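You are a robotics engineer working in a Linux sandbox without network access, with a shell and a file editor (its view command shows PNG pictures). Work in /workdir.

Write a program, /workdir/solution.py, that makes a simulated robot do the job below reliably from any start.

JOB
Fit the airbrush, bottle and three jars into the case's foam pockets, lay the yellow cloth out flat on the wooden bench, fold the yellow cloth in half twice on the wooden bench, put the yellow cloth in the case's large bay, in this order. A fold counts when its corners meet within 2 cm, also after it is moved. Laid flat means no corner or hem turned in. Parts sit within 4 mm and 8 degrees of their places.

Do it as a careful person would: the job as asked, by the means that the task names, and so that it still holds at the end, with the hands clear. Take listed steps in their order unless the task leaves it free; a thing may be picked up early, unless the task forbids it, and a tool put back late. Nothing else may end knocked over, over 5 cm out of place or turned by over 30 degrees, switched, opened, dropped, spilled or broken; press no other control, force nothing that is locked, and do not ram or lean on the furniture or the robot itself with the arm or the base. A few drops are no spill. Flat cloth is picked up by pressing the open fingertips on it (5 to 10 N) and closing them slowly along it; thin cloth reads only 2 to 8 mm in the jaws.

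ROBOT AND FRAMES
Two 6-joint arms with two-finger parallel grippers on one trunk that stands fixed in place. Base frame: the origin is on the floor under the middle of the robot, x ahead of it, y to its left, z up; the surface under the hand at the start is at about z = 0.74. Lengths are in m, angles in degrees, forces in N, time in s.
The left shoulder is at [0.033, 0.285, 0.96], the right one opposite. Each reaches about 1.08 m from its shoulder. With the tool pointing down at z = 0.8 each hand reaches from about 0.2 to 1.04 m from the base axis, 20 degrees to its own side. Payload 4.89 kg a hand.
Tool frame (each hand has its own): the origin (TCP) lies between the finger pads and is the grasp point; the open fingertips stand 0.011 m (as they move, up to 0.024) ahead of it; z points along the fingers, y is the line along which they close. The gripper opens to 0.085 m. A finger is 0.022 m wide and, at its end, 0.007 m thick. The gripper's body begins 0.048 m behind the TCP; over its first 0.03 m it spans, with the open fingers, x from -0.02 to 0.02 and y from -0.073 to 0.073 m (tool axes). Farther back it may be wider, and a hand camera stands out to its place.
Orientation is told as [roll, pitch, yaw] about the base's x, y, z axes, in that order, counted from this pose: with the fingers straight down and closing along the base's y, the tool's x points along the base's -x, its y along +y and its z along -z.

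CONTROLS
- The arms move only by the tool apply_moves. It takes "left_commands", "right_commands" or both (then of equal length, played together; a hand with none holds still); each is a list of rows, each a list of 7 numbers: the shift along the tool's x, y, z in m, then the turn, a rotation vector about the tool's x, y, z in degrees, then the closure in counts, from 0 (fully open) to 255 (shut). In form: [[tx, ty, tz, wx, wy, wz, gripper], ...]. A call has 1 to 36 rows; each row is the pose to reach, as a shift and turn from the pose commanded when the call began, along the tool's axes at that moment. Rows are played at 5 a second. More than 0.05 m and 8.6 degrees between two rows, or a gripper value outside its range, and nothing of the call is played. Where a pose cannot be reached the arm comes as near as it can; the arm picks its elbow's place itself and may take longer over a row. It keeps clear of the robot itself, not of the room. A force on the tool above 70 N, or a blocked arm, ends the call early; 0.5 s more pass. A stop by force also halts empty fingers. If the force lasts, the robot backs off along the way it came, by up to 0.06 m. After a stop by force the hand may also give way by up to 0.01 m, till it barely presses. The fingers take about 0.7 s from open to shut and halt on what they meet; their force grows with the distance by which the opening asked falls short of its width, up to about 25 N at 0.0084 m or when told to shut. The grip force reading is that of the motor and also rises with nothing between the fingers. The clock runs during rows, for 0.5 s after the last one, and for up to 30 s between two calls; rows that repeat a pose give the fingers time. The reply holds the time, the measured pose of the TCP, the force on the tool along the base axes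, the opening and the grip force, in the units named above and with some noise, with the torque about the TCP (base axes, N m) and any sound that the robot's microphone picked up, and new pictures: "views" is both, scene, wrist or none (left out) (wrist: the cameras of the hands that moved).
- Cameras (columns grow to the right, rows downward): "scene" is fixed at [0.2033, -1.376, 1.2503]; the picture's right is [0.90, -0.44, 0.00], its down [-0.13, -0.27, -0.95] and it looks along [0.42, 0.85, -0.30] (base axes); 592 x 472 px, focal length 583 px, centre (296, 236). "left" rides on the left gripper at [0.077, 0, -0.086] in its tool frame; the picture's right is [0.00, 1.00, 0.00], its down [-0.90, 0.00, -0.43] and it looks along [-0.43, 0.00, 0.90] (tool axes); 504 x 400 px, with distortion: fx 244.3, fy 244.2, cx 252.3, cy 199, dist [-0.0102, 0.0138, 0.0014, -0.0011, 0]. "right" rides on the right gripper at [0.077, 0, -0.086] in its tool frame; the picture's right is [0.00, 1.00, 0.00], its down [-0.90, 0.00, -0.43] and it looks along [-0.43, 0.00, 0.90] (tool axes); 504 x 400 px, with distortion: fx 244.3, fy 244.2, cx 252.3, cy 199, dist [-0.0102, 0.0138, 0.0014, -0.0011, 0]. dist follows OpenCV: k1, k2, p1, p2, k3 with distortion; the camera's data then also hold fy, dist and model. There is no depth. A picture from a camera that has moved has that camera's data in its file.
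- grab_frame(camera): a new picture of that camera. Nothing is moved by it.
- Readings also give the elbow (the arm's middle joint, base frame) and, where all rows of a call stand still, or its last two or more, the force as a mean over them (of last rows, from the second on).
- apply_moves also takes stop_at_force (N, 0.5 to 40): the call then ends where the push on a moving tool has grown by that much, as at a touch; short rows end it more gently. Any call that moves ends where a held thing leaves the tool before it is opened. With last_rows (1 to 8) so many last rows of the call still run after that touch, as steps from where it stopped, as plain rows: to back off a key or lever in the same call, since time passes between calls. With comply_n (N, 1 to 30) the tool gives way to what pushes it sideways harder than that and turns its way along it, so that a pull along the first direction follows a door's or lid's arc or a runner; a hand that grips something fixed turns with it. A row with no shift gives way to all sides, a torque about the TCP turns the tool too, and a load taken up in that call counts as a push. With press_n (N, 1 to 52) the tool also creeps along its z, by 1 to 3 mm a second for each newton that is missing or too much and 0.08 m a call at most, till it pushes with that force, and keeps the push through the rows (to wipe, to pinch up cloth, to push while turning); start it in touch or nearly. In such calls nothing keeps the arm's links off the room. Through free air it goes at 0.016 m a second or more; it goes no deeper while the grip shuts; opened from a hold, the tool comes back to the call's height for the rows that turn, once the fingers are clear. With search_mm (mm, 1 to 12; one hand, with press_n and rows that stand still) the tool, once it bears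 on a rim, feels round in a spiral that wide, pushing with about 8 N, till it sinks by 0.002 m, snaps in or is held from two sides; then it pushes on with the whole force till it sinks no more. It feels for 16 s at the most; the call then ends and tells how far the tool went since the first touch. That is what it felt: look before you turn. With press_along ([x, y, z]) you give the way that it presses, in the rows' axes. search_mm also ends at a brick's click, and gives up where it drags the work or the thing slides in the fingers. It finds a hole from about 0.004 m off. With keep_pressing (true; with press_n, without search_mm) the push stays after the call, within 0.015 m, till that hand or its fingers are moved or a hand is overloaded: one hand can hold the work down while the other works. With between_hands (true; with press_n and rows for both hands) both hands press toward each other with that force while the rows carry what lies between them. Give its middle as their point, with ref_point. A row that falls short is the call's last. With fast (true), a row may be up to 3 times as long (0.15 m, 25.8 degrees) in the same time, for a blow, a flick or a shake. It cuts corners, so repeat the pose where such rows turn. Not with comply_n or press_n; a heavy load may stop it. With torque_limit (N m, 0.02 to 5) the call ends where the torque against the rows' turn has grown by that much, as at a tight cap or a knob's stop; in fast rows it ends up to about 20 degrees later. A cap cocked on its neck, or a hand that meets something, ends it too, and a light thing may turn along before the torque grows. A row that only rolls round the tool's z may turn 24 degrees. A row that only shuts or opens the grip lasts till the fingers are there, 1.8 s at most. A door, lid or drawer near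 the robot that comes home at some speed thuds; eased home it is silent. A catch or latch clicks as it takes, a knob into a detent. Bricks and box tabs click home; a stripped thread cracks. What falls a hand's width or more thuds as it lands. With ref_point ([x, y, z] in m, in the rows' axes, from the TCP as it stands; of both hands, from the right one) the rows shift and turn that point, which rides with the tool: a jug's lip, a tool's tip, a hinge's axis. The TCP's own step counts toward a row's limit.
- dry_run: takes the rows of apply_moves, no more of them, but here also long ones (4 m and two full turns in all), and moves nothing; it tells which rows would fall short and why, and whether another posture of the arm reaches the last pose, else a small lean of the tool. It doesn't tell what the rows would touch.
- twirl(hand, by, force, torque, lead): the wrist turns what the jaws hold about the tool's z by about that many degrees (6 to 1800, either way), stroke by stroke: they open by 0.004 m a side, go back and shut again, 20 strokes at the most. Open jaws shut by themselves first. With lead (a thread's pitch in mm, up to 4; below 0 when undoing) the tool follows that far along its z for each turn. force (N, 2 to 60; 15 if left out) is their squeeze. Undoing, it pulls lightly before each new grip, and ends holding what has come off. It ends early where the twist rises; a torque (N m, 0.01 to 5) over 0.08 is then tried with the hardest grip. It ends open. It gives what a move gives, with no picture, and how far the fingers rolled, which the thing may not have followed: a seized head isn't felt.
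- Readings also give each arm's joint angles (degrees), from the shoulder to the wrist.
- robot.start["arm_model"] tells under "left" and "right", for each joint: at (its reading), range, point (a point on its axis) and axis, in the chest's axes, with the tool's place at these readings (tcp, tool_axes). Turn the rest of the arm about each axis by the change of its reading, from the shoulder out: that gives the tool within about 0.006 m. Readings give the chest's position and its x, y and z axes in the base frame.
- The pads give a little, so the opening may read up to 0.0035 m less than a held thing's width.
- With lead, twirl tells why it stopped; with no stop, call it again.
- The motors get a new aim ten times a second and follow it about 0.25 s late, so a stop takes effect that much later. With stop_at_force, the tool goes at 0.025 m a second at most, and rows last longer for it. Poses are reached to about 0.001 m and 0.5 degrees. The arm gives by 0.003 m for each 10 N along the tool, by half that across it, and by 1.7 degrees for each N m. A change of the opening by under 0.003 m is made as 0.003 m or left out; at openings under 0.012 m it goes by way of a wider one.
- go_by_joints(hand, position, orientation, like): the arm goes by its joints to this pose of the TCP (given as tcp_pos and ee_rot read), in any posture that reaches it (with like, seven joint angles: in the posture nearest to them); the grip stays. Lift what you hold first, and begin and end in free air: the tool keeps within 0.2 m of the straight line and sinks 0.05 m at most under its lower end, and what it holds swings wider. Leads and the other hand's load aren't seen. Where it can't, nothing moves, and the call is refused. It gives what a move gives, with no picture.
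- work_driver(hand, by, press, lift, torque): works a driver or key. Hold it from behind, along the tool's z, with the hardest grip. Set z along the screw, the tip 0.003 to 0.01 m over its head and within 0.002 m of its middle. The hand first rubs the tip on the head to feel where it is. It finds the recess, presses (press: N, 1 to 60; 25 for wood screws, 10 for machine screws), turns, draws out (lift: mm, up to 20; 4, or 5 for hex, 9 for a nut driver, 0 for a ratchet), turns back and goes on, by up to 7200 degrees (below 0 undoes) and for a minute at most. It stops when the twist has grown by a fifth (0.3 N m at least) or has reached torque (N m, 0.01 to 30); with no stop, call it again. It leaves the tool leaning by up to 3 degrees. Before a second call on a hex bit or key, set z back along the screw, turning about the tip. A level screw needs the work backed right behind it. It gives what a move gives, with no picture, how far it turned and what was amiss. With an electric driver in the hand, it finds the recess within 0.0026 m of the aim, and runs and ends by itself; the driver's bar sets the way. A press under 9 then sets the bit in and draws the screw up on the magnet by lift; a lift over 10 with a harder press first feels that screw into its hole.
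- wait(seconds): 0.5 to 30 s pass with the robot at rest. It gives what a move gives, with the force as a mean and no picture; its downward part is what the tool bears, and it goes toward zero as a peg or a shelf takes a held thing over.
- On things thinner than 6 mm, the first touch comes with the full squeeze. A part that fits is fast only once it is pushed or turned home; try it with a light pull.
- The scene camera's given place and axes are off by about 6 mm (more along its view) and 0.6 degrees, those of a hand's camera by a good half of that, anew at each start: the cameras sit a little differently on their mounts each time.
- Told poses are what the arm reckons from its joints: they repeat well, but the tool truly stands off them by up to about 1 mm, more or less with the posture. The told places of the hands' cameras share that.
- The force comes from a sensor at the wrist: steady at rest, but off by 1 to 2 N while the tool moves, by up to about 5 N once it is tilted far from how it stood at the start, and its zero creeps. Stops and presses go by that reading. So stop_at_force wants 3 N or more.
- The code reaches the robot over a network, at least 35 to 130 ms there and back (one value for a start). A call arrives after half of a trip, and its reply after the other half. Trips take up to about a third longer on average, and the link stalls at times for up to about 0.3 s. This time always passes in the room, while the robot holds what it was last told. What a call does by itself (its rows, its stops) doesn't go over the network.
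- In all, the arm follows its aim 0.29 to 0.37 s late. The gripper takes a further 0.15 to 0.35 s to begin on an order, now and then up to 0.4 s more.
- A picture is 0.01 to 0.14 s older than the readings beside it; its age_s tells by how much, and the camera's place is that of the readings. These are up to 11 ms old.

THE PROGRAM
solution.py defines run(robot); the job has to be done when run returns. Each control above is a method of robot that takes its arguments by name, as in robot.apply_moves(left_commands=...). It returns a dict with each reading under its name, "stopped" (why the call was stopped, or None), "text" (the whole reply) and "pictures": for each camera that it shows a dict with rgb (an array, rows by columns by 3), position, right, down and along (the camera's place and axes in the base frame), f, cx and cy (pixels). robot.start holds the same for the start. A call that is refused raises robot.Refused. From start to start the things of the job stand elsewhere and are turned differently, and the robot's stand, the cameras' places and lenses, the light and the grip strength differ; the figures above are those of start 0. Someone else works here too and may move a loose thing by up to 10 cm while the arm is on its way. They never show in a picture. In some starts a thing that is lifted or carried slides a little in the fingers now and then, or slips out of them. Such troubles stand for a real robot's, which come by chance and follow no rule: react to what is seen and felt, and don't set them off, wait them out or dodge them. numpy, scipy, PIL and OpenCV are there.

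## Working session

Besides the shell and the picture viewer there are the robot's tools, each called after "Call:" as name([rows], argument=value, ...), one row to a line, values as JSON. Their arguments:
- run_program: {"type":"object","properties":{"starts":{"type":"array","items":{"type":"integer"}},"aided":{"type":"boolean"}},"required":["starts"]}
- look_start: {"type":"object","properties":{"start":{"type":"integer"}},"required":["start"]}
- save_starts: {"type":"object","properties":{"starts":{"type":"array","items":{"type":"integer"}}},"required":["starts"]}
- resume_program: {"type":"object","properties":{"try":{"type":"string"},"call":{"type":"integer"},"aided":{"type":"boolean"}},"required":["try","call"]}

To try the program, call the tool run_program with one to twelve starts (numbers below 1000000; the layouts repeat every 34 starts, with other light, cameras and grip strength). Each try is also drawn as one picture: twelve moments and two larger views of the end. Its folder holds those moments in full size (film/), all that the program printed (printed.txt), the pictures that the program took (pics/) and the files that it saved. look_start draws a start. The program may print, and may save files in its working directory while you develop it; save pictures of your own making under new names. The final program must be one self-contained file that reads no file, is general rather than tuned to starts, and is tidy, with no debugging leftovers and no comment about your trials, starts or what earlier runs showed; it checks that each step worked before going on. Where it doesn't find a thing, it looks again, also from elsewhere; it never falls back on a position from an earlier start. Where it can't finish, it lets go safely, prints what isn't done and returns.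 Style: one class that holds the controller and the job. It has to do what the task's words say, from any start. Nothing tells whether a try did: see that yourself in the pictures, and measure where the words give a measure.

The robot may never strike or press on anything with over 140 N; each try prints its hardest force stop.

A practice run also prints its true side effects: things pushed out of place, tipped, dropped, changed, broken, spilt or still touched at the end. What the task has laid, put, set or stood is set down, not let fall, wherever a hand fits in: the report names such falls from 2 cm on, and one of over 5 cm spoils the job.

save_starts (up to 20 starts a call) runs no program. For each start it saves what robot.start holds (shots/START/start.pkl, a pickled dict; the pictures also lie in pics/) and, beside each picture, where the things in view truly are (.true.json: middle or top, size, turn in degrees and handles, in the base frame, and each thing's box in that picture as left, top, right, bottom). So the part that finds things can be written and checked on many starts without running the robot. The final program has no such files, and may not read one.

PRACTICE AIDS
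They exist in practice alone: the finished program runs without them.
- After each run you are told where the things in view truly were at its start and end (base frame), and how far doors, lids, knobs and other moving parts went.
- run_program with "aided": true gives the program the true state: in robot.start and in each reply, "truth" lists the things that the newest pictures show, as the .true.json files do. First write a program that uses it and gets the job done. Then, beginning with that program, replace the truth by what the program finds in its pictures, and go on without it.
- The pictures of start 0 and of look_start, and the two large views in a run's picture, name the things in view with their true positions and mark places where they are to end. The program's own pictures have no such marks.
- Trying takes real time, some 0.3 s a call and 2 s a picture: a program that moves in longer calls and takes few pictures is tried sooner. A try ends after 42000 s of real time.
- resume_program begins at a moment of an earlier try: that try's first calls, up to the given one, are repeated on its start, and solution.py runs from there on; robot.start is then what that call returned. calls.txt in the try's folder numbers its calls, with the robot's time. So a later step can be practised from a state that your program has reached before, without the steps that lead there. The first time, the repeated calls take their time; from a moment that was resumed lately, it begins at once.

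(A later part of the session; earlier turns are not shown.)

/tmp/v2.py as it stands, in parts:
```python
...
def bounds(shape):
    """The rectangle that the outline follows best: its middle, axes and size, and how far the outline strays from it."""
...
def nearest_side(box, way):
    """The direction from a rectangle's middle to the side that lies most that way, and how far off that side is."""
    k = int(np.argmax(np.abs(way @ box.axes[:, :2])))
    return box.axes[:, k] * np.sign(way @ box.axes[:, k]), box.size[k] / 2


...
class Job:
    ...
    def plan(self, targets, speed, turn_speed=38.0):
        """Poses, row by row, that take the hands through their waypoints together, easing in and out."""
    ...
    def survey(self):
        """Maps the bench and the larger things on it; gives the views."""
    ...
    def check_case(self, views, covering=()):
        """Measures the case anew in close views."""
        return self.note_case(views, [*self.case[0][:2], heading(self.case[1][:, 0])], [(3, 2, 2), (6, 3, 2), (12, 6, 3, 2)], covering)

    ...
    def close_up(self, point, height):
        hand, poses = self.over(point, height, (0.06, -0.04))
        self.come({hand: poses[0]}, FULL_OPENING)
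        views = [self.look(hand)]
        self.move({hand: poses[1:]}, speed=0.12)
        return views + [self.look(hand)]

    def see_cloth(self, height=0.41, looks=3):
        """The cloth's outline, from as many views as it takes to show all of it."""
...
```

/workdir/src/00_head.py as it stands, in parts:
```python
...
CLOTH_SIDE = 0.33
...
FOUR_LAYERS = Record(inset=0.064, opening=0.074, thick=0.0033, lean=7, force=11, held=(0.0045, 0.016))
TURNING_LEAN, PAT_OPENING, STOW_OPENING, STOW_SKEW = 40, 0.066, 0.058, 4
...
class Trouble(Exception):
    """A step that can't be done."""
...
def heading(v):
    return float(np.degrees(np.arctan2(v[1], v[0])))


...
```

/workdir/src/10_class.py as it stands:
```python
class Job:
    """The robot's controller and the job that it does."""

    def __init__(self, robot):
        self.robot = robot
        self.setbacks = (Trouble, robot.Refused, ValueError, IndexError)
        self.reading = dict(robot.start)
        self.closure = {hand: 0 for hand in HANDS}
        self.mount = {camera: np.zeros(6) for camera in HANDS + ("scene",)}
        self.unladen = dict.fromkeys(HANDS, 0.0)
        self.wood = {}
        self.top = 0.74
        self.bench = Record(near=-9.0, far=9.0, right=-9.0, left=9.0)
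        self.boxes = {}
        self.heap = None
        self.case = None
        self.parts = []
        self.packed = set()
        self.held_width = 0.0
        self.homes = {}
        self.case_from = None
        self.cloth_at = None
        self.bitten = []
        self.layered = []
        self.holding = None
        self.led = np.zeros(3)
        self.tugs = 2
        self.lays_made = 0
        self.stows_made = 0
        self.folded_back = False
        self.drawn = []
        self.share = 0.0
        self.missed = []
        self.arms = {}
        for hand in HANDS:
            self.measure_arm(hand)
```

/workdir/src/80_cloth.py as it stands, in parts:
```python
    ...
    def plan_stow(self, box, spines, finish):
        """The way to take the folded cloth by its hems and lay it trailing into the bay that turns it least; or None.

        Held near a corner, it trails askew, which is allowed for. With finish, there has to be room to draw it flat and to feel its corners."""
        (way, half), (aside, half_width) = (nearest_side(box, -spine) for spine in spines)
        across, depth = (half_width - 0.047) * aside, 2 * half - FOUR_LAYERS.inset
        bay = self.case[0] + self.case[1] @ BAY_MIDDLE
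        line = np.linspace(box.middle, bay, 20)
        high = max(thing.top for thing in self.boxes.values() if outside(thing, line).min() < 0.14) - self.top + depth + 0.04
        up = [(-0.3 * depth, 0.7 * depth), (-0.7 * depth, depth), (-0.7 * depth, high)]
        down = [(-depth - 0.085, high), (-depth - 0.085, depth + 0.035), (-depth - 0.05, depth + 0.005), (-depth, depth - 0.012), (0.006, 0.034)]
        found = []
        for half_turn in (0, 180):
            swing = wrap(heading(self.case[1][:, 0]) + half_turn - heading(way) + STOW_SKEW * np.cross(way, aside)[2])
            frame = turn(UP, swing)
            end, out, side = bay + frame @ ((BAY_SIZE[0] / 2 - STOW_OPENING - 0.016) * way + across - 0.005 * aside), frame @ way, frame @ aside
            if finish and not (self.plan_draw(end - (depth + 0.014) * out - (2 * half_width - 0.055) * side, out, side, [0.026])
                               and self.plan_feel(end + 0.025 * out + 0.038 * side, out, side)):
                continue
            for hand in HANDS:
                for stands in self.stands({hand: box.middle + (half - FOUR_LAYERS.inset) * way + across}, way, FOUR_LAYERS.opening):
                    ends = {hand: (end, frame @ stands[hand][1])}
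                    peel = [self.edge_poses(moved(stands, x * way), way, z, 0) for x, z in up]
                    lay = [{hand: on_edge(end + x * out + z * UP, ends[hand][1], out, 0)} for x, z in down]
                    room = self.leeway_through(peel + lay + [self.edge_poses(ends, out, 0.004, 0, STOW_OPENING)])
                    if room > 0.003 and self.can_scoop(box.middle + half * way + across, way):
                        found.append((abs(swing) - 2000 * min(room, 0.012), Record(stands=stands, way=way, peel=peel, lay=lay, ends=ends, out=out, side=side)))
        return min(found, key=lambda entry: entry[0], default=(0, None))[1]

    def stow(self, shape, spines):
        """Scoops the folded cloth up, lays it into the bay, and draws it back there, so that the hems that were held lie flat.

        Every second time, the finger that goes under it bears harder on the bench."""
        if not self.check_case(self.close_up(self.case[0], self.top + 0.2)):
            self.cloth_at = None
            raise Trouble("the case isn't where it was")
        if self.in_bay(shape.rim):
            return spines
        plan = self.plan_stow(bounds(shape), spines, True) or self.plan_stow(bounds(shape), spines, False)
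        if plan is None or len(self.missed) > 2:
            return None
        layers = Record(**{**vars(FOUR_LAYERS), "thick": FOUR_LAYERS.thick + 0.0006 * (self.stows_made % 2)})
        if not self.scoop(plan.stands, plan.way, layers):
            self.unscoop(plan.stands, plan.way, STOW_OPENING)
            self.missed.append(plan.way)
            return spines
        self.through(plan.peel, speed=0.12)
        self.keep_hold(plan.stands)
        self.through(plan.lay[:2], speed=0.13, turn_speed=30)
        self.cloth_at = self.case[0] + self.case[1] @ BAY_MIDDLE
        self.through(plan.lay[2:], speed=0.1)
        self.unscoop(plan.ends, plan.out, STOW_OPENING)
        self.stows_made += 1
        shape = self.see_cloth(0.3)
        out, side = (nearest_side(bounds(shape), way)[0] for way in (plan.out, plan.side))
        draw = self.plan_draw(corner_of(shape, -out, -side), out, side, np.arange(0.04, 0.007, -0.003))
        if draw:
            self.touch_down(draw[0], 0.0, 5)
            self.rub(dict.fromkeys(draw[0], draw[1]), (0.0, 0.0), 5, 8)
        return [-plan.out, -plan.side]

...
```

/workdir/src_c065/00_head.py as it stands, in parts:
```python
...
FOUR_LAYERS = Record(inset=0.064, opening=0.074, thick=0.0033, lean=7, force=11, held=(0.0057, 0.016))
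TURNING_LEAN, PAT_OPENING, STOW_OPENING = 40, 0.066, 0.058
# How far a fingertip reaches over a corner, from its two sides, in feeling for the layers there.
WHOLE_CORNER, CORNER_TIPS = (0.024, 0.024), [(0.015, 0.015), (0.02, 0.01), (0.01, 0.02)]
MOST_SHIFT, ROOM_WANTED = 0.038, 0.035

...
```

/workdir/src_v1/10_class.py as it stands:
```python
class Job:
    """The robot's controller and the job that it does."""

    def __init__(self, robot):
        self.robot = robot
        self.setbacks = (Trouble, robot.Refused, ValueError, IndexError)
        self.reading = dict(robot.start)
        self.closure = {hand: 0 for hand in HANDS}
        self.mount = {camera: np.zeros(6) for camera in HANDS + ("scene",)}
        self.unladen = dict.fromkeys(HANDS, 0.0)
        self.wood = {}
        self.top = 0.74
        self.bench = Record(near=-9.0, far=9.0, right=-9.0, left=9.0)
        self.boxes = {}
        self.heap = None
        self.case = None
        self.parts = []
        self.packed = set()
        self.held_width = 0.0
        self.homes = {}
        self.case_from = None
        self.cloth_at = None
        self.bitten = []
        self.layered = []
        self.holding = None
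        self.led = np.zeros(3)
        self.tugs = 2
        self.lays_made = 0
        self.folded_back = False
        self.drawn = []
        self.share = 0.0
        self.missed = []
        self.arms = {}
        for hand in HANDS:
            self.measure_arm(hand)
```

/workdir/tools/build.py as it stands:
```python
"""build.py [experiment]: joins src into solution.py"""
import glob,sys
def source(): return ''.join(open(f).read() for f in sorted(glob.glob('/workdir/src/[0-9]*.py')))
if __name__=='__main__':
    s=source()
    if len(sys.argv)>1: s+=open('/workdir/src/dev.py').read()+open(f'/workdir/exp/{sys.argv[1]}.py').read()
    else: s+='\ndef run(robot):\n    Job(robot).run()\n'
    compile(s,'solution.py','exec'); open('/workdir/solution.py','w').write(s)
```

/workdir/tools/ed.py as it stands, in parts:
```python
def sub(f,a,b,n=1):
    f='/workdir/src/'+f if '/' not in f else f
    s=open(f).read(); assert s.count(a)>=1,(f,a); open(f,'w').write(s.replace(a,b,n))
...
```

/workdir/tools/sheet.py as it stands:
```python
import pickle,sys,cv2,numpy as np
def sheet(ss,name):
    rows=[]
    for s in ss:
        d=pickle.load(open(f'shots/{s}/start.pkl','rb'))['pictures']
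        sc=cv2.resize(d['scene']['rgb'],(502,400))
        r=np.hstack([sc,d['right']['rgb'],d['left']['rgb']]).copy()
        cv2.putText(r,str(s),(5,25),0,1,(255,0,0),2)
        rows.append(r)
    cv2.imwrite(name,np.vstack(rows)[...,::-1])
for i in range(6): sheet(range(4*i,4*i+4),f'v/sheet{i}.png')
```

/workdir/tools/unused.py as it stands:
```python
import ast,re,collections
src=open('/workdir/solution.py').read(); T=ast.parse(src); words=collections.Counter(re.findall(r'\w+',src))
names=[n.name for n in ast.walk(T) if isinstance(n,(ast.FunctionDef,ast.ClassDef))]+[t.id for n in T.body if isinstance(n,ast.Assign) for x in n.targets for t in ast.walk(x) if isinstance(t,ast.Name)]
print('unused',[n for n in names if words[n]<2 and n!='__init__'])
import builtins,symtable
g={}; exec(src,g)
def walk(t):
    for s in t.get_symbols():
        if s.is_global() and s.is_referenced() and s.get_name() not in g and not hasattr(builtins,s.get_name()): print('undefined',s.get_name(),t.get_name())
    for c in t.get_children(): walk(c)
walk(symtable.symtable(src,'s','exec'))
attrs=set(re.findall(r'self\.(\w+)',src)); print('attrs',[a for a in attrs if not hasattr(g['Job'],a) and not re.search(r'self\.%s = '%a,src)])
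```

```bash
cd /workdir; sed -n 215,290p src/80_cloth.py; sed -n 386,470p src/80_cloth.py; grep -n "STOW_" src/*.py; grep -n "def check_case" -A32 src/*.py; grep -n "def survey" -A40 src/40_look.py
```

```text
        return holds

    def fold_once(self, shape, spines):
        """Lifts the flat cloth by its middle line and lays it down doubled.

        Like the next two steps, it gives the sides on which the cloth's folds then lie, or None where there is no room."""
        depth = (CLOTH_SIDE - PINCH) / 2
        can_turn = functools.cache(lambda finish, out, *end: self.plan_turn(
            Record(middle=end + (CLOTH_SIDE / 4 - depth) * toward(out), axes=turn(UP, out), size=CLOTH_SIDE * np.array([0.5, 1.04])), toward(out), finish))
        outline = oblong(depth + 0.025, depth + 0.077, CLOTH_SIDE + 0.04)
        lays = self.lays(self.fold_holds(shape), outline, depth, slide=0.06, sag=0.0, height=0.031, course=90, enough=0.005)
        lay = next((lay for finish, some in ((True, lays[:60]), (False, lays)) for lay in some
                    if lay.gap > 0 and can_turn(finish, lay.out, *lay.end) and self.can_lay(lay)), None)
        if lay is None:
            return None
        if not self.pinch(lay.grips, PINCH):
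            self.unpinch(HANDS)
            return spines
        self.through([moved(lay.grips, 0.12 * UP), self.within_arms(moved(lay.grips, (depth + 0.03) * UP))], speed=0.12)
        self.drag(lay)
        self.release(HANDS, toward(lay.out))
        self.missed = []
        return [toward(lay.out)]

    def can_scoop(self, edge, out):
        """Whether there is bare bench for a finger outside an edge."""
        return self.free(edge + 0.016 * out + np.outer([0.011, -0.011], np.cross(UP, out))).min() > 0.002

    def plan_turn(self, box, spine, finish):
        """The roomiest way to turn one end of the doubled cloth over onto the other, such that it can be stowed then; or None.

        The jaws open while they still lean, and draw out level over the far end, so that they don't drag the cloth along."""
        (spine, half_width), found = nearest_side(box, spine), []
        widths = [0.008, 0.016] + [0.024] * 11
        for side, hand in itertools.product((1, -1), HANDS):
            way, half = nearest_side(box, side * np.cross(UP, spine))
            radius = half - TWO_LAYERS.inset - 0.004
            for stands in self.stands({hand: box.middle + (TWO_LAYERS.inset - half) * way}, -way, TWO_LAYERS.opening):
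                arc = [self.edge_poses(moved(stands, radius * (1 - np.cos(t)) * way), way, 0.011 + 0.6 * radius * np.sin(t),
                                       np.interp(t, [0, np.pi], [-TWO_LAYERS.lean, TURNING_LEAN])) for t in np.linspace(0, np.pi, 7)]
                off = [self.edge_poses(moved(stands, (2 * radius + 0.075 * t) * way), -way, 0.011, np.interp(t, [0, 0.8], [-TURNING_LEAN, 0]), width)
                       for t, width in zip(np.clip(np.arange(-4, 9) / 8, 0, 1), widths)]
                tall = [thing for thing in self.boxes.values() if thing.top > self.top + 0.01]
                room = min(self.leeway_through(arc + off[4::4]), *(self.hand_room(hand, step[hand], widths[-1], tall) for step in off[4::2]))
                if room > 0.003 and self.can_scoop(box.middle - half * way, -way):
                    folded = Record(middle=box.middle + half / 2 * way, axes=turn(UP, heading(way)), size=np.array([half, 2 * half_width]))
                    merit = min(room, 0.02) - 0.03 * sum(way @ other > 0.7 for other in self.missed)
                    found.append((merit, Record(stands=stands, way=way, arc=arc[1:], off=off, widths=widths, folded=folded,
                                                curl=box.middle + (half - 0.008) * way + (0.047 - half_width) * spine)))
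        return next((plan for _, plan in sorted(found, key=lambda entry: -entry[0]) if self.plan_stow(plan.folded, [spine, -plan.way], finish)), None)

    def fold_again(self, shape, spines):
        """Scoops up one end of the doubled cloth, turns it over onto the other, and pats it flat."""
        plan = self.plan_turn(bounds(shape), spines[0], True) or self.plan_turn(bounds(shape), spines[0], False)
        if plan is None or len(self.missed) > 1:
            return None
        if not self.scoop(plan.stands, -plan.way, TWO_LAYERS):
            self.unscoop(plan.stands, -plan.way, TWO_LAYERS.opening - 0.004)
            self.missed.append(plan.way)
            return spines
        self.through(plan.arc, speed=0.13)
        self.play(per_hand(plan.off), {hand: [self.counts(width) for width in plan.widths] for hand in plan.stands})
        self.pat(plan.curl, plan.way, 0.025)
        self.cloth_at = at_height(plan.folded.middle, self.top)
        return spines + [-plan.way]

    def plan_draw(self, apex, out, aside, pulls):
        """Grips on the stowed cloth's doubly folded corner, and the longest shift by which they can draw it back; or None."""
        for pull, share, hand, closing in itertools.product(pulls, (0.2, 0.0), HANDS[::-1], (out, aside)):
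            shift = -pull * (out + share * aside)
            for ends in self.grip_choices({hand: (apex + 0.011 * (out + aside) + shift, closing)}, 0.0):
                if self.in_bay(ends[hand][0]) and self.leeway_through([ends, moved(ends, -shift)]) > 0.003:
                    return moved(ends, -shift), shift
        return None

    def plan_stow(self, box, spines, finish):
    def put_cloth_away(self):
        """Takes the cloth on, step by step, from whatever state it is seen in; the longer that takes, the more is let pass."""
        spines, vain, strict_till = [], 0, self.reading["clock"] + STRICT_TIME
        for _ in range(CLOTH_STEPS):
            late = max(self.reading["clock"] - strict_till, 0) / SPARE_TIME
            if late > 1 and not spines:
                break
            try:
                if self.cloth_at is None:
                    self.survey()
                    if self.cloth_at is None:
                        break
                see = functools.partial(self.see_cloth, 0.3 if len(spines) == 2 else 0.41)
                shape, after = see(), None
                slack = 1 + 0.02 * max(vain - 14, 0) + 2 * late
                if neat(shape, len(spines), slack):
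                    if not spines and self.slide_clear(shape):
                        continue
                    if spines or self.free(shape.rim).min() > -0.014 * slack ** 2:
                        true = self.corners_are_true(shape, spines) or self.corners_are_true(see(), spines) or late > 0
                        shape = see()
                        if len(spines) == 2 and self.in_bay(shape.rim) and true:
                            if late:
                                print("not done for sure: the cloth is in the bay, but its corners may not meet")
                            return
                        if true:
                            print("the cloth lies", ("flat", "folded once", "folded twice")[len(spines)])
                            after = (self.fold_once, self.fold_again, self.stow)[len(spines)](shape, spines)
                self.layered = spines or self.layered
                spines, vain = after or [], 0 if after else vain + 1
                if after is None:
                    self.flatten(shape, vain)
            except self.setbacks as trouble:
                print("trying again:", trouble)
                self.put_down()
        raise Trouble("the cloth isn't folded in the bay")

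    def do_cloth(self):
        self.make_room()
        try:
            self.put_cloth_away()
        finally:
            self.put_case_back()

    def check_all(self):
        """Looks whether the parts are still in their pockets, and fits in again what isn't."""
        if not self.check_pockets(range(len(PLACES))):
            self.pack()

    def run(self):
        steps = [("finding the way round", self.calibrate), ("fitting the parts into their pockets", self.pack),
                 ("laying out, folding and stowing the cloth", self.do_cloth), ("the last check of the pockets", self.check_all)]
        try:
            while steps:
                steps[0][1]()
                steps.pop(0)
        except self.setbacks as trouble:
            print(f"stopped, since {trouble}; not done:", ", ".join(name for name, _ in steps))
        self.put_down()
        self.travel(self.others_parked({}), brisk=True)

src/00_head.py:61:TURNING_LEAN, PAT_OPENING, STOW_OPENING, STOW_SKEW = 40, 0.066, 0.058, 4
src/80_cloth.py:303:            swing = wrap(heading(self.case[1][:, 0]) + half_turn - heading(way) + STOW_SKEW * np.cross(way, aside)[2])
src/80_cloth.py:305:            end, out, side = bay + frame @ ((BAY_SIZE[0] / 2 - STOW_OPENING - 0.016) * way + across - 0.005 * aside), frame @ way, frame @ aside
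src/80_cloth.py:314:                    room = self.leeway_through(peel + lay + [self.edge_poses(ends, out, 0.004, 0, STOW_OPENING)])
src/80_cloth.py:333:            self.unscoop(plan.stands, plan.way, STOW_OPENING)
src/80_cloth.py:341:        self.unscoop(plan.ends, plan.out, STOW_OPENING)
src/40_look.py:67:    def check_case(self, views, covering=()):
src/40_look.py-68-        """Measures the case anew in close views."""
src/40_look.py-69-        return self.note_case(views, [*self.case[0][:2], heading(self.case[1][:, 0])], [(3, 2, 2), (6, 3, 2), (12, 6, 3, 2)], covering)
src/40_look.py-70-
src/40_look.py-71-    def over(self, point, height, aheads, unlike=()):
src/40_look.py-72-        """The idle hand that looks at a point best, and its poses for that, with the fingers so far beyond the point.
src/40_look.py-73-
src/40_look.py-74-        The camera is kept off the sides from which it has looked already."""
src/40_look.py-75-        best = None
src/40_look.py-76-        for lean, hand, yaw in itertools.product((0, 14, 26), self.idle(), range(-180, 180, 30)):
src/40_look.py-77-            frame = at_height(point, self.top), turn(np.cross(UP, [0.3, 0, 0] - at_height(point, 0)), lean)
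src/40_look.py-78-            poses = [placed(frame, ((height - self.top + 0.001 * lean) * UP + ahead * toward(yaw), tool(yaw=yaw))) for ahead in aheads]
src/40_look.py-79-            gap = min(min(self.room(hand, *pose), self.apart(self.others_parked({hand: pose}))) for pose in poses)
src/40_look.py-80-            merit = (min(gap, 0.015) - 3e-4 * lean - 0.004 * norm(point - self.arms[hand].base)
src/40_look.py-81-                     - 1e-5 * degrees_between(poses[0][1][:, 0], self.pose(hand)[1][:, 0])
src/40_look.py-82-                     - 0.006 * sum(degrees_between(poses[0][1][:, 0], side) < 75 for side in unlike))
src/40_look.py-83-            if best is None or merit > best[0]:
src/40_look.py-84-                best = (merit, gap, hand, poses)
src/40_look.py-85-        if best[1] < 0:
src/40_look.py-86-            raise Trouble("a place is out of the cameras' reach")
src/40_look.py-87-        return best[2:]
src/40_look.py-88-
src/40_look.py-89-    def close_up(self, point, height):
src/40_look.py-90-        hand, poses = self.over(point, height, (0.06, -0.04))
src/40_look.py-91-        self.come({hand: poses[0]}, FULL_OPENING)
src/40_look.py-92-        views = [self.look(hand)]
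src/40_look.py-93-        self.move({hand: poses[1:]}, speed=0.12)
src/40_look.py-94-        return views + [self.look(hand)]
src/40_look.py-95-
src/40_look.py-96-    def see_cloth(self, height=0.41, looks=3):
src/40_look.py-97-        """The cloth's outline, from as many views as it takes to show all of it."""
src/40_look.py-98-        views, sides = [], []
src/40_look.py-99-        for _ in range(looks):
35:    def survey(self):
36-        """Maps the bench and the larger things on it; gives the views."""
37-        views = self.sweep(SURVEY_STOPS, SURVEY_HEIGHT)
38-        self.bench = find_bench(views, self.top)
39-        grid = self.bench.grid
40-        wood = np.nan_to_num(from_above(views, lambda view: tinted(view, "wood"), self.top, grid)) > 0.55
41-        self.bench.bare = MAP_STEP * ndimage.distance_transform_edt(np.pad(closed(wood, 1), 1))[1:-1, 1:-1]
42-        self.heap = find_heap(views, yellow, self.top, 0.075, grid)
43-        found = {"board": find_board(views, self.top, grid),
44-                 "shirt": find_heap(views, lambda view: tinted(view, "teal"), self.top, 0.052, grid)}
45-        self.boxes.update({name: box for name, box in found.items() if box})
46-        self.cloth_at = at_height(self.heap.middle, self.top) if self.heap else None
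47-        guess = spot_case(views, self.top, grid)
48-        if guess is not None:
49-            self.note_case(views, guess, [(6, 4, 2, 2)])
50-        self.homes = {**{name: box.middle for name, box in self.boxes.items()}, **self.homes}
51-        return views
52-
53-    def note_case(self, views, guess, tries, covering=()):
54-        """Measures the case's place, given a guess, leaving out what parts cover; False where the views don't show it there."""
55-        frame = lambda x, y, yaw: (np.array([x, y, self.top]), turn(UP, yaw))
56-        parts = [*covering, *(seated(index, frame(*guess)) for index in self.packed)]
57-        views = [Record(**{**vars(view), "seen": view.seen.copy()}) for view in views]
58-        for view in views:
59-            hide(view, [body for part in parts for body in part_bodies(part)])
60-        (x, y, yaw), share = max((fit_case(views, self.top, guess, reaches) for reaches in tries), key=lambda fit: fit[1])
61-        if share > CASE_SHARE:
62-            self.case = frame(x, y, yaw)
63-            self.boxes["case"] = box_at((x, y), yaw, CASE_SIZE, self.top + CASE_SIZE[2])
64-            self.note_packed(self.packed)
65-        return share > CASE_SHARE
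66-
67-    def check_case(self, views, covering=()):
68-        """Measures the case anew in close views."""
69-        return self.note_case(views, [*self.case[0][:2], heading(self.case[1][:, 0])], [(3, 2, 2), (6, 3, 2), (12, 6, 3, 2)], covering)
70-
71-    def over(self, point, height, aheads, unlike=()):
72-        """The idle hand that looks at a point best, and its poses for that, with the fingers so far beyond the point.
73-
74-        The camera is kept off the sides from which it has looked already."""
75-        best = None
```

```bash
cd /workdir; cat > /tmp/e1.py <<'EOF'
exec(open('tools/ed.py').read())
f='src/80_cloth.py'
sub(f,'''        across, depth = (half_width - 0.047) * aside, 2 * half - FOUR_LAYERS.inset
''','''        across, depth = (half_width - self.from_corner) * aside, 2 * half - FOUR_LAYERS.inset
        skew = STOW_SKEW * (CLOTH_SIDE / 4 - self.from_corner) * np.cross(way, aside)[2]
''',1)
sub(f,'''- heading(way) + STOW_SKEW * np.cross(way, aside)[2])''','''- heading(way) + skew)''',1)
sub(f,'''(2 * half_width - 0.055) * side''','''(2 * half_width - self.from_corner - 0.008) * side''',1)
sub(f,'''0.025 * out + 0.038 * side''','''0.025 * out + (self.from_corner - 0.009) * side''',1)
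sub(f,'''        Every second time, the finger that goes under it bears harder on the bench."""
        if not self.check_case(self.close_up(self.case[0], self.top + 0.2)):
            self.cloth_at = None
            raise Trouble("the case isn't where it was")
''','''        Every second time, the finger that goes under it bears harder on the bench.
        Where the far corner comes to lie tucked under, the next hold is nearer the middle."""
        measure_case = lambda: self.check_case(self.close_up(self.case[0], self.top + 0.2))
        if not (measure_case() or self.survey() and measure_case()):
            raise Trouble("the case isn't where it was")
''',1)
sub(f,'''        shape = self.see_cloth(0.3)
        out, side = (nearest_side(bounds(shape), way)[0] for way in (plan.out, plan.side))
''','''        shape = self.see_cloth(0.3)
        box = bounds(shape)
        self.from_corner = float(np.clip(self.from_corner + (0.014 if box.lack > 0.016 else -0.007), *STOW_HOLDS))
        out, side = (nearest_side(box, way)[0] for way in (plan.out, plan.side))
''',1)
sub('src/10_class.py','''        self.stows_made = 0
''','''        self.stows_made = 0
        self.from_corner = STOW_HOLDS[0]
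''',1)
EOF
python3 /tmp/e1.py; sed -n 45,70p src/00_head.py; grep -n "def bounds" -A16 src/*.py
```

```text
CASE_SHARE = 0.32
PACK_STEPS = 40

CLOTH_SIDE = 0.33
HANG_HEIGHT = 0.52
HOLDS_CLOTH = 0.0007
LAYER = 0.00108
# Patience with the cloth: steps, seconds in which nothing doubtful is let pass, and seconds after those.
CLOTH_STEPS, STRICT_TIME, SPARE_TIME = 190, 4400, 800
PINCH = 0.05
HEM_IN, SIDE_IN, STRIP_IN, FOLD_IN = 0.014, 0.016, 0.006, 0.022
# Scooping up the edge of folded cloth: how far in the inner finger pins it, the jaws' opening, how high that finger stands
# over the outer one, the greatest lean, the push, and the openings at which the jaws hold the layers wanted.
TOP_LAYER = Record(inset=0.041, opening=0.049, thick=0.0003, lean=8, force=10, held=(HOLDS_CLOTH, 0.003))
TWO_LAYERS = Record(inset=0.041, opening=0.049, thick=0.002, lean=8, force=10, held=(0.002, 0.016))
FOUR_LAYERS = Record(inset=0.064, opening=0.074, thick=0.0033, lean=7, force=11, held=(0.0045, 0.016))
TURNING_LEAN, PAT_OPENING, STOW_OPENING, STOW_SKEW = 40, 0.066, 0.058, 4
# How far a fingertip reaches over a corner, from its two sides, in feeling for the layers there.
WHOLE_CORNER, CORNER_TIPS = (0.024, 0.024), [(0.015, 0.015), (0.02, 0.01), (0.01, 0.02)]
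MOST_SHIFT, ROOM_WANTED = 0.038, 0.035


class Trouble(Exception):
    """A step that can't be done."""


src/09_shape.py:45:def bounds(shape):
src/09_shape.py-46-    """The rectangle that the outline follows best: its middle, axes and size, and how far the outline strays from it."""
src/09_shape.py-47-    points = shape.rim[shape.sure]
src/09_shape.py-48-    middle, size, yaw = cv2.minAreaRect((1000 * shape.rim[:, :2]).astype(np.float32))
src/09_shape.py-49-    box = lambda x: box_at(x[:2], x[2], x[3:], 0)
src/09_shape.py-50-    x = optimize.least_squares(lambda x: outside(box(x), points), [*np.divide(middle, 1000), yaw, *np.divide(size, 1000)],
src/09_shape.py-51-                               loss="soft_l1", f_scale=0.001, x_scale=[1, 1, 300, 1, 1]).x
src/09_shape.py-52-    axes, strays = turn(UP, x[2]), outside(box(x), points)
src/09_shape.py-53-    corners = at_height(x, 0) + np.array([(1, 1, 0), (-1, 1, 0), (-1, -1, 0), (1, -1, 0)]) * [x[3], x[4], 0] / 2 @ axes.T
src/09_shape.py-54-    return Record(middle=at_height(x, 0), axes=axes, size=x[3:] + SHAPE_STEP, corners=corners, excess=float(strays.max()), lack=float(-strays.min()),
src/09_shape.py-55-                  blunt=np.linalg.norm(points - corners[:, None], axis=2).min(axis=1))
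src/09_shape.py-56-
src/09_shape.py-57-
src/09_shape.py-58-def nearest_side(box, way):
src/09_shape.py-59-    """The direction from a rectangle's middle to the side that lies most that way, and how far off that side is."""
src/09_shape.py-60-    k = int(np.argmax(np.abs(way @ box.axes[:, :2])))
src/09_shape.py-61-    return box.axes[:, k] * np.sign(way @ box.axes[:, k]), box.size[k] / 2
```

```bash
cd /workdir; cat > /tmp/e2.py <<'EOF'
exec(open('tools/ed.py').read())
sub('src/00_head.py','''TURNING_LEAN, PAT_OPENING, STOW_OPENING, STOW_SKEW = 40, 0.066, 0.058, 4
''','''TURNING_LEAN, PAT_OPENING, STOW_OPENING = 40, 0.066, 0.058
# Stowing: how far from its corner the cloth is held, at least and at most, and its skew in degrees for each metre off its middle.
STOW_HOLDS, STOW_SKEW = (0.047, 0.075), 113
''',1)
EOF
python3 /tmp/e2.py; python3 tools/build.py; wc solution.py; cat tools/dryall.sh; timeout 60 python3 tools/unused.py; (time timeout 500 bash tools/dryall.sh) 2>&1 | cut -c1-170 | tail -32
```

```text
  2566  18447 150945 solution.py
#!/bin/bash
cd /workdir; (timeout 280 python3 tools/dry2.py 0 1 2 3 4 5 6 7 8 9 10 11 > /tmp/o1 2>&1 & timeout 280 python3 tools/dry2.py 12 13 14 15 16 17 18 19 20 21 22 23 > /tmp/o2 2>&1; wait); cat /tmp/o1 /tmp/o2 | cut -c1-230 | head -40
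unused []
undefined k top
undefined x top
undefined y top
undefined a top
attrs []
Traceback (most recent call last):
  File "/workdir/tools/dry2.py", line 2, in <module>
    exec(open('/workdir/tools/lib.py').read()); from fake import Fake; import time,traceback
    ~~~~^^^^^^^^^^^^^^^^^^^^^^^^^^^^^^^^^^^^^^
  File "<string>", line 3, in <module>
  File "/workdir/tools/mont.py", line 5, in <module>
    run,rs=spec.split(':')
    ^^^^^^
ValueError: not enough values to unpack (expected 2, got 1)
Traceback (most recent call last):
  File "/workdir/tools/dry2.py", line 2, in <module>
    exec(open('/workdir/tools/lib.py').read()); from fake import Fake; import time,traceback
    ~~~~^^^^^^^^^^^^^^^^^^^^^^^^^^^^^^^^^^^^^^
  File "<string>", line 3, in <module>
  File "/workdir/tools/mont.py", line 5, in <module>
    run,rs=spec.split(':')
    ^^^^^^
ValueError: not enough values to unpack (expected 2, got 1)

real	0m0.114s
user	0m0.158s
sys	0m0.035s
```

```bash
cd /workdir; cat tools/lib.py; echo ----; cat tools/mont.py; echo ----; cat tools/dry2.py; grep -l "mont" tools/*.py; ls -la tools/mont.py tools/lib.py tools/sheet.py; ls tools/__pycache__ 2>/dev/null
```

```text
import pickle,json,sys,glob,os
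sys.path.insert(0,'/workdir/tools')
from mont import mont
import build
exec(build.source())
class Pic(dict):
    def __missing__(s,k):
        if k!='rgb': raise KeyError(k)
        return np.ascontiguousarray(cv2.imread(s['file'])[...,::-1])
def log(run):
    d=f'/workdir/runs/{run}'
    if os.path.exists(d+'/log.pkl'): return woods(pickle.load(open(d+'/log.pkl','rb')))
    f=open(d+'/log2.pkl','rb'); L=[]
    try:
        while 1: L.append(pickle.load(f))
    except EOFError: pass
    files=sorted((x for x in glob.glob(d+'/pics/*.png') if not os.path.basename(x).startswith('000_')),key=lambda x:int(os.path.basename(x).split('_')[0]))
    if not glob.glob(d+'/pics/000_*'): files=files[len(files)-len(L):]
    for e,x in zip(L,files): e['pic']=Pic(e['pic'],file=x); assert e['cam'] in os.path.basename(x)
    L=L[:len(files)]
    W={e['cam']:e['wood'] for e in L if e['wood'] is not None}
    for e in L:
        if e['wood'] is None: e['wood']=W.get(e['cam'])
    return L
def bgr(v,sc=1):
    im=np.ascontiguousarray(v.rgb[...,::-1]); return im if sc==1 else cv2.resize(im,None,fx=sc,fy=sc,interpolation=cv2.INTER_AREA if sc<1 else cv2.INTER_CUBIC)
def true(e,name): return [o for o in (e['truth'] or []) if o['name']==name]
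def corners_on(e,sc=1):
    v=as_view(e['pic']); im=bgr(v,sc); c=true(e,'yellow cloth')
    if c:
        for k,p in enumerate(project(v,c[0]['own_corners'])*sc):
            cv2.circle(im,tuple(map(int,p)),4,(0,0,255),1); cv2.putText(im,str(k),(int(p[0])+5,int(p[1])),0,.4,(255,0,0),1)
    return im
def topview(e,mid,half=.22,res=.001,z=.742,mark=True):
    v=as_view(e['pic']); n=int(2*half/res); u=(np.arange(n)-n/2)*res
    P=np.stack(np.broadcast_arrays(mid[0]-u[:,None],mid[1]-u[None,:],z),-1); px=project(v,P).astype(np.float32)
    im=cv2.remap(bgr(v),px[...,0],px[...,1],cv2.INTER_CUBIC); c=true(e,'yellow cloth')
    if c and mark:
        for k,p in enumerate(c[0]['own_corners']):
            q=(int(n/2-(p[1]-mid[1])/res),int(n/2-(p[0]-mid[0])/res)); cv2.circle(im,q,3,(0,0,255),1); cv2.putText(im,f'{k}:{round((p[2]-.74)*1000)}',(q[0]+4,q[1]-3),0,.35,(255,0,0),1)
    return im
def cloth_top(e,half=.22,res=.0012): return topview(e,true(e,'yellow cloth')[0]['centre'],half,res)
def rect(v,mid,yaw,hx,hy,res,z):
    """top view in a frame: x right, y up"""
    x=np.arange(-hx,hx,res); y=np.arange(hy,-hy,-res); X,Y=np.meshgrid(x,y)
    P=at_height(mid,z)+X[...,None]*toward(yaw)+Y[...,None]*toward(yaw+90); px=project(v,P).astype(np.float32)
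    return cv2.remap(bgr(v),px[...,0],px[...,1],cv2.INTER_CUBIC)
def gamma(im,g=.6): return (255*(im/255.)**g).astype(np.uint8)

def rpose(r,h): return np.array(r[h+'_tcp_pos']),tool(*r[h+'_ee_rot'])
def mounts(s):
    f=f'/workdir/v/mount{s}.pkl'
    if not os.path.exists(f):
        st=pickle.load(open(f'/workdir/shots/{s}/start.pkl','rb')); M={'scene':np.zeros(6)}
        for h in HANDS:
            v=in_tool_axes(as_view(st['pictures'][h]),rpose(st,h)); V=[v]
            if s<12: V+=[Record(**{**vars(v),'rgb':e['pic']['rgb']}) for e in log(f'009_start{s}') if e['cam']==h and e['tag']=='survey']
            M[h],q=mount_error(V); M[h+'q']=q
        pickle.dump(M,open(f,'wb'))
    return pickle.load(open(f,'rb'))
def things(s): return json.load(open(f'/workdir/shots/{s}/pics/000_scene.true.json'))['things']
def cview(e,s):
    v=add_colours(remounted(as_view(e['pic']),mounts(s%34)[e['cam']] if s<24 else np.zeros(6)),e['wood']); h=e['cam']
    if h!='scene':
        p,R=rpose(e['reading'],h); hide(v,[p+b@R.T for b in gripper_bodies(e['reading'][h+'_gripper_width'])])
    return v
def draw_part(im,v,part,col=(0,255,0),sc=1):
    for c,(P,W) in part_outline(part.kind,part.R.T@(v.origin-part.p)).items():
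        for p in (project(v,part.p+P@part.R.T)+.5)*sc-.5: cv2.circle(im,tuple(np.round(np.clip(p,-9,3000)).astype(int).tolist()),0,col,-1)
_add=add_colours
def add_colours(v,wood=None): return _add(v,wood if wood is not None else wood_colour([v],.74))
def woods(L):
    W={}
    for h in HANDS+('scene',):
        V=[e for e in L if e['cam']==h and ('survey' in e['tag'] or 'calib' in e['tag'] or h=='scene')][:3] or [e for e in L if e['cam']==h and e['reading'][h+'_tcp_pos'][2]>1.0][:3]
        if not V: continue
        vs=[as_view(e['pic']) for e in V]
        for v,e in zip(vs,V):
            if h!='scene': p,R=rpose(e['reading'],h); hide(v,[p+b@R.T for b in gripper_bodies(e['reading'][h+'_gripper_width'])])
        W[h]=wood_colour(vs,.74)
    for e in L: e['wood']=W.get(e['cam'])
    return L
def lview(e):
    v=add_colours(remounted(as_view(e['pic']),e.get('mount',np.zeros(6))),e['wood']); h=e['cam']
    if h!='scene':
        p,R=rpose(e['reading'],h); hide(v,[p+b@R.T for b in gripper_bodies(e['reading'][h+'_gripper_width'])])
    return v
def crop(im,c,w,h):
    im=cv2.copyMakeBorder(im,h,h,w,w,cv2.BORDER_CONSTANT); c=np.clip(np.round(c).astype(int),0,[im.shape[1]-2*w,im.shape[0]-2*h]); return im[c[1]+h//2:c[1]+h//2+h,c[0]+w//2:c[0]+w//2+w]
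mm=lambda v:np.round(1000*np.asarray(v,float),1)
def true_part(kind,o):
    c=np.array(o['centre']); return Record(kind=kind,p=c-kind.length/2*UP,R=np.eye(3))
def full_view(e):
    v=remounted(as_view(e['pic']),e['mount']); r=e['reading']
    for h in HANDS:
        p,R=np.array(r[h+'_tcp_pos']),tool(*r[h+'_ee_rot']); hide(v,[p+b@R.T for b in gripper_bodies(r[h+'_gripper_width'])])
    return add_colours(v,e['wood'])
def job(s=0):
    return Job(Record(Refused=Trouble,start=pickle.load(open(f'/workdir/shots/{s}/start.pkl','rb'))))
----
import sys,glob,os
from PIL import Image,ImageDraw
cols=int(sys.argv[1]); sc=float(sys.argv[2]); fs=[]
for spec in sys.argv[3:]:
    run,rs=spec.split(':')
    run=run if '_' in run else '066_start'+run
    al=sorted(((int(os.path.basename(f).split('_')[0]),f) for f in glob.glob(f'runs/{run}/pics/*.png')))
    for r in rs.split(','):
        lo,hi=(map(int,r.split('-')) if '-' in r else (int(r),int(r)))
        fs+=[(run,f) for n,f in al if lo<=n<=hi]
fs=fs[:30]
w,h=int(504*sc),int(400*sc)
im=Image.new('RGB',(w*cols,h*((len(fs)+cols-1)//cols)))
for k,(run,f) in enumerate(fs):
    a=Image.open(f).convert('RGB').resize((w,h)); ImageDraw.Draw(a).text((3,3),run[9:]+' '+os.path.basename(f),fill=(255,255,0)); im.paste(a,(k%cols*w,k//cols*h))
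im.save('v/a.png')
----
"""Plans the whole cloth job on a kinematic stand-in with made-up cloth shapes."""
exec(open('/workdir/tools/lib.py').read()); from fake import Fake; import time,traceback
def poly_shape(C):
    C=np.array(C)*[1,1,0]; rim=along_lines(np.stack([C,np.roll(C,-1,0)],1),.0016)[0]
    g=np.stack(np.mgrid[0:1.3:SHAPE_STEP,-.7:.7:SHAPE_STEP,0:1],-1)[:,:,0]; m=np.zeros(g.shape[:2],np.uint8)
    cv2.fillPoly(m,[np.int32((C[:,:2]+[0,.7])/SHAPE_STEP)[:,::-1]],1); m=m>0
    return Record(rim=rim,sure=np.ones(len(rim),bool),inner=g[m],middle=g[m].mean(0),area=m.sum()*SHAPE_STEP**2,shade=lambda p:0*p[...,0])
def rect_at(mid,yaw,l,w): return mid+np.array([(1,1,0),(-1,1,0),(-1,-1,0),(1,-1,0)])*[l/2,w/2,0]@turn(UP,yaw).T
TUBE=[0]
hanging_tip=lambda v,r:Record(length=.41-.13*TUBE[0],grip=np.array([-.07,-.01,.388-.13*TUBE[0]]),along=toward(85),miss=0)
ROT=float(os.environ.get('ROT',0)); AGAIN=int(os.environ.get('AGAIN',0))
yellow=lambda v:np.ones(5000,bool)
class Dry(Job):
    def __init__(s,n):
        super().__init__(Fake(n)); T=things(n); get=lambda k:[o for o in T if o['name']==k][0]; b=get('wooden bench')['top']
        s.bench=Record(near=b[0]-.395,far=b[0]+.395,left=b[1]+.595,right=b[1]-.595); o=get('airbrush case')
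        s.case=at_height(o['centre'],.74),turn(UP,o['yaw']); s.boxes['case']=box_at(o['centre'],o['yaw'],CASE_SIZE,.7715)
        o=get('airbrush board'); s.boxes['board']=box_at(o['centre'],o['yaw'],BOARD_SIZE,.748); s.boxes['shirt']=box_at([b[0]+.11,b[1]+.387],0,[.25,.26],.792,.1)
        s.homes={k:x.middle for k,x in s.boxes.items()}; s.note_packed(range(5)); s.cloth_at=at_height(get('yellow cloth')['centre'],.74)
        s.C=s.cloth_at+.08*RING; TUBE[0]=int(os.environ.get('TUBE',0)); s.out=[]; s.n=0; s.bad=[]; s.state=0
    def survey(s): pass
    def check_case(s,*a): return True
    def draw_flat(s,sh):
        ok=super().draw_flat(sh); s.out.append(f'draw{int(ok)}')
        if ok: s.C=rect_at(s.cloth_at,heading(s.drawn[-1].way),.333,.333); s.out.append(f'free {1000*s.free(np.array(poly_shape(s.C).rim)).min():.0f}')
        return ok
    def tug(s,side,*a):
        m=s.cloth_at; ok=super().tug(side,*a); s.out.append(f"tug{int(ok)}"+f"/{1000*norm(s.cloth_at-m):.0f}"*ok)
        if ok: s.C=rect_at(s.cloth_at,heading(s.pose('left')[0]-s.pose('right')[0]),.333,.333); s.out.append(f'free {1000*s.free(np.array(poly_shape(s.C).rim)).min():.0f}')
        return ok
    def scoop(s,*a):
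        super().scoop(*a)
        if a[2].held[1]<.01: s.out.append('peel'+list(a[0])[0][0]+'%.0f'%heading(a[1]))
        return True
    def pat(s,*a): n=s.reading['clock']; super().pat(*a); s.out.append('pat' if s.reading['clock']>n else 'NOPAT')
    def fold_again(s,sh,sp):
        b=bounds(sh); r=super().fold_again(sh,sp); s.out.append('turn %s'%(r and round(heading(-r[1]))))
        if r: s.C=rect_at(b.middle-.0835*r[1],heading(r[1]),.168,.168)
        return r
    def stow(s,sh,sp):
        b=bounds(sh); p=s.plan_stow(b,sp,True); fin=bool(p); p=p or s.plan_stow(b,sp,False)
        s.out.append('stow'+'!!'*(not fin)+str(p and (list(p.stands)[0][0],round(wrap(heading(p.out)-heading(p.way))),round(wrap(heading(p.out)-heading(s.case[1][:,0]))))).replace(' ',''))
        if p: s.C=rect_at(list(p.ends.values())[0][0]-.02*p.out-.037*p.side,heading(p.out),.168,.168)
        return super().stow(sh,sp)
    def plan_draw(s,apex,out,side,pulls):
        d=super().plan_draw(apex,out,side,pulls)
        if len(pulls)>1:
            s.out.append('apex '+(str(list(d[0])[0][0])+'%.0f/%.0f'%(1000*d[1]@out,1000*d[1]@side) if d else 'NONE'))
            if d: s.C=s.C+d[1]
        return d
    def corner_is_true(s,c,a,b,n):
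        p=s.plan_feel(c,a,b); super().corner_is_true(c,a,b,n)
        if not p: s.out.append('NOFEEL%d'%n)
        return True
    def look(s,c): return Record(origin=np.zeros(3),axes=np.eye(3),seen=True)
    def see_cloth(s,*a,**k):
        hand,(pose,)=s.over(s.cloth_at,s.top+(a[0] if a else .41),(-.01,)); s.come({hand:pose},FULL_OPENING); return poly_shape(s.C)
    def push(s,name,*a,**k): m=s.boxes[name].middle; super().push(name,*a,**k); s.out.append('P%s%.0f'%(name[0],1000*norm(s.boxes[name].middle-m)))
    def drag(s,lay):
        super().drag(lay); f=sys._getframe(1).f_code.co_name; o=toward(lay.out); a=toward(lay.out+90); back=lay.end-lay.depth*o
        s.out.append(f"{f[:4]}{len(lay.hold)}:{lay.out:.0f}/{lay.swing:.0f}{'L'*(lay.lean>0)} {1000*getattr(lay,'gap',0):.0f}")
        if f=='open_out': s.C=[lay.end+.233*a,lay.end-.233*a,*([lay.end-.228*o-.043*a,lay.end-.18*o,lay.end-.228*o+.043*a] if os.environ.get('TWIN') else [lay.end-.233*o])]
        if f=='open_out' and len(lay.hold)==1: TUBE[0]=0; s.C=rect_at(lay.end-.13*o,lay.out,.3,.16)
        if f=='spread':
            s.n+=1; s.C=rect_at(lay.end+(-.05)*o,lay.out+ROT,.308,.333)
            if s.n==1 and AGAIN: C=s.C; s.C=[c for i in range(4) for c in ([C[i]] if i!=2 else [C[i]+.1*unit(C[i-1]-C[i]),C[i]+.1*unit(C[(i+1)%4]-C[i])])]
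        if f=='fold_once': s.C=rect_at(back+.0825*o,lay.out,.167,.335)
    def play(s,poses,closures=None,**o):
        lee=s.leeway(poses)
        n='/'.join(sys._getframe(k).f_code.co_name for k in((2,3,4) if lee>-.5 else (3,4,5,6)))
        if lee<(.003 if 'feel' not in n else 0) and 'push' not in n: s.bad.append((n,round(lee,3)))
        if lee<0 and os.environ.get('WHY'):
            for k in range(0,len(next(iter(poses.values()))),2):
                P={h:poses[h][k] for h in poses}; B=s.boxes; r=[round(s.room(h,*P[h],margin=2.),3) for h in P]; s.boxes={}; r0=[round(s.room(h,*P[h],margin=2.),3) for h in P]; s.boxes=B
                if min(*r,s.apart(P))<.003: _p(n,k,list(P),'room',r,'bare',r0,'apart %.3f'%s.apart(P),[p[0].round(2) for p in P.values()])
        return super().play(poses,closures,**o)
import signal
_p=print
def print(*a,**k):
    if a[0] not in('trying again:','the cloth lies'): _p(*a,**k)
def boom(*a): raise TimeoutError('too long')
signal.signal(signal.SIGALRM,boom)
for n in map(int,sys.argv[1:]):
    j=Dry(n); t=time.process_time(); signal.alarm(int(os.environ.get('T',30)))
    try: j.do_cloth()
    except Exception as e: print('  !!',repr(e)[:80],[f.name for f in traceback.extract_tb(e.__traceback__)][2:8])
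    print(n,round(j.reading['clock']),'cpu',round(time.process_time()-t),'|'.join(j.out)[:330],str(j.bad)[:120],flush=True)
tools/lib.py
tools/t_cal.py
tools/t_case.py
tools/t_shape.py
tools/t_space.py
tools/t_wall.py
-rw-r--r-- 1 agent agent 5549 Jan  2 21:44 tools/lib.py
-rw-r--r-- 1 agent agent  765 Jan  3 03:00 tools/mont.py
-rw-r--r-- 1 agent agent  456 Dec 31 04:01 tools/sheet.py
```

```bash
cd /workdir; sed -i '/^from mont import mont$/d' tools/lib.py; (time timeout 500 bash tools/dryall.sh) 2>&1 | cut -c1-230 | tail -32
```

```text
0 407 cpu 11 Pb38|open2:10/10 44|spre2:-180/-62L 40|draw1|free 33|fold2:-90/0 8|pat|turn -180|stow('r',73,4)|apex r-40/0 []
1 452 cpu 12 Pb38|Pc117|open2:10/10 40|spre2:-180/-62L 47|draw1|free 43|fold2:-90/0 8|pat|turn -180|stow('l',-81,4)|apex r-40/0|Pc117 []
2 395 cpu 11 open2:0/0 63|spre2:-180/-52 16|draw1|free 14|fold2:-90/0 15|pat|turn 0|stow('r',90,-4)|apex r-40/0 []
3 402 cpu 11 Pb38|open2:20/20 46|spre2:170/-82L 16|draw1|free 13|fold2:-90/10 13|pat|turn 0|stow('l',-108,-4)|apex r-40/0 []
4 387 cpu 11 open2:-10/-10 43|spre2:-180/-42L 32|draw1|free 28|fold2:-90/0 20|pat|turn 0|stow('l',-98,-4)|apex r-40/-0 []
5 443 cpu 11 Pb38|Pc62|open2:-180/0 42|spre2:-10/42 27|draw1|free 25|fold2:-90/10 12|pat|turn -180|stow('r',-61,-176)|apex r-40/0|Pc62 []
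6 392 cpu 10 open2:0/0 41|spre2:-180/-52L 3|draw1|free 11|fold2:-90/0 12|pat|turn -180|stow('r',-89,-176)|apex r-40/0 []
7 442 cpu 11 Pb38|Pc41|open2:-180/0 41|spre2:-10/42 31|draw1|free 28|fold2:-90/10 15|pat|turn -180|stow('r',89,4)|apex r-40/-0|Pc41 []
8 445 cpu 11 Pb38|Pc115|open2:0/0 62|spre2:-180/-52 32|draw1|free 30|fold2:-90/0 10|pat|turn 0|stow('l',-83,-4)|apex r-40/0|Pc115 [('move/take_tip/find_diagonal', -0.017)]
9 456 cpu 11 Pb38|Pc122|open2:20/20 48|spre2:-180/-72L 53|draw1|free 57|fold2:-90/0 8|pat|turn -180|stow('l',-87,4)|apex r-40/-0|Pc122 []
10 407 cpu 10 Pb38|open2:0/0 40|spre2:-180/-52L -10|draw0|tug1/64|free 10|fold2:-90/0 14|pat|turn -180|stow('r',82,4)|apex r-40/0 []
11 428 cpu 11 Pb38|Pc48|open2:-10/-10 41|spre2:-180/-42L 22|draw1|free 15|fold2:-90/0 21|pat|turn 0|stow('r',101,-4)|apex r-40/0|Pc48 []
12 390 cpu 12 open2:0/0 53|spre2:-180/-52L 3|draw1|free 12|fold2:90/0 15|pat|turn -180|stow('r',-72,-4)|apex r-40/-0 []
13 393 cpu 11 open2:0/0 55|spre2:-180/-52L 26|draw1|free 21|fold2:-90/0 14|pat|turn -180|stow('r',-12,-176)|apex r-40/-0 []
14 436 cpu 12 Pb38|Pc57|open2:-180/0 43|spre2:0/52 43|draw1|free 39|fold2:90/0 30|pat|turn -180|stow('r',-75,-4)|apex r-40/0|Pc57 [('move/take_tip/find_diagonal', 0.003)]
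15 392 cpu 11 open2:-10/-10 52|spre2:-180/-42L 44|draw1|free 40|fold2:-90/0 17|pat|turn 0|stow('l',179,-4)|apex r-40/0 []
16 441 cpu 12 Pb38|Pc51|open2:0/0 41|spre2:-180/-52L 3|draw1|free 6|fold2:-90/0 15|pat|turn -180|stow('r',-89,-176)|apex r-40/0|Pc51 []
17 393 cpu 10 open2:-10/-10 41|spre2:-180/-42L 28|draw1|free 26|fold2:-90/0 9|pat|turn 0|stow('r',101,-4)|apex r-40/-0 []
18 438 cpu 10 Pb38|Pc40|open2:-180/0 41|spre2:0/52 32|draw1|free 32|fold2:-90/0 12|pat|turn 0|stow('r',94,-4)|apex r-40/0|Pc40 []
19 391 cpu 10 open2:-180/0 41|spre2:0/52 27|draw1|free 23|fold2:90/0 15|pat|turn -180|stow('r',-101,-4)|apex r-40/-0 []
20 442 cpu 11 Pb38|Pc59|open2:-180/0 42|spre2:0/52 42|draw1|free 42|fold2:-90/0 15|pat|turn -180|stow('r',-73,-176)|apex r-40/0|Pc59 []
21 454 cpu 11 Pb38|Pc130|open2:-10/-10 78|spre2:-180/-42L 39|draw1|free 34|fold2:-90/0 13|pat|turn 0|stow('l',-84,-4)|apex r-40/-0|Pc130 [('move/take_tip/find_diagonal', -0.017)]
22 396 cpu 11 open2:-10/-10 52|spre2:-180/-42L 19|draw1|free 16|fold2:-90/0 10|pat|turn -180|stow('r',85,4)|apex r-40/-0 []
23 439 cpu 11 Pb38|Pc39|open2:20/20 41|spre2:-180/32L 36|draw1|free 32|fold2:90/0 21|pat|turn -180|stow('r',-96,-4)|apex r-40/0|Pc39 []

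real	2m15.701s
user	4m23.080s
sys	0m3.735s
```

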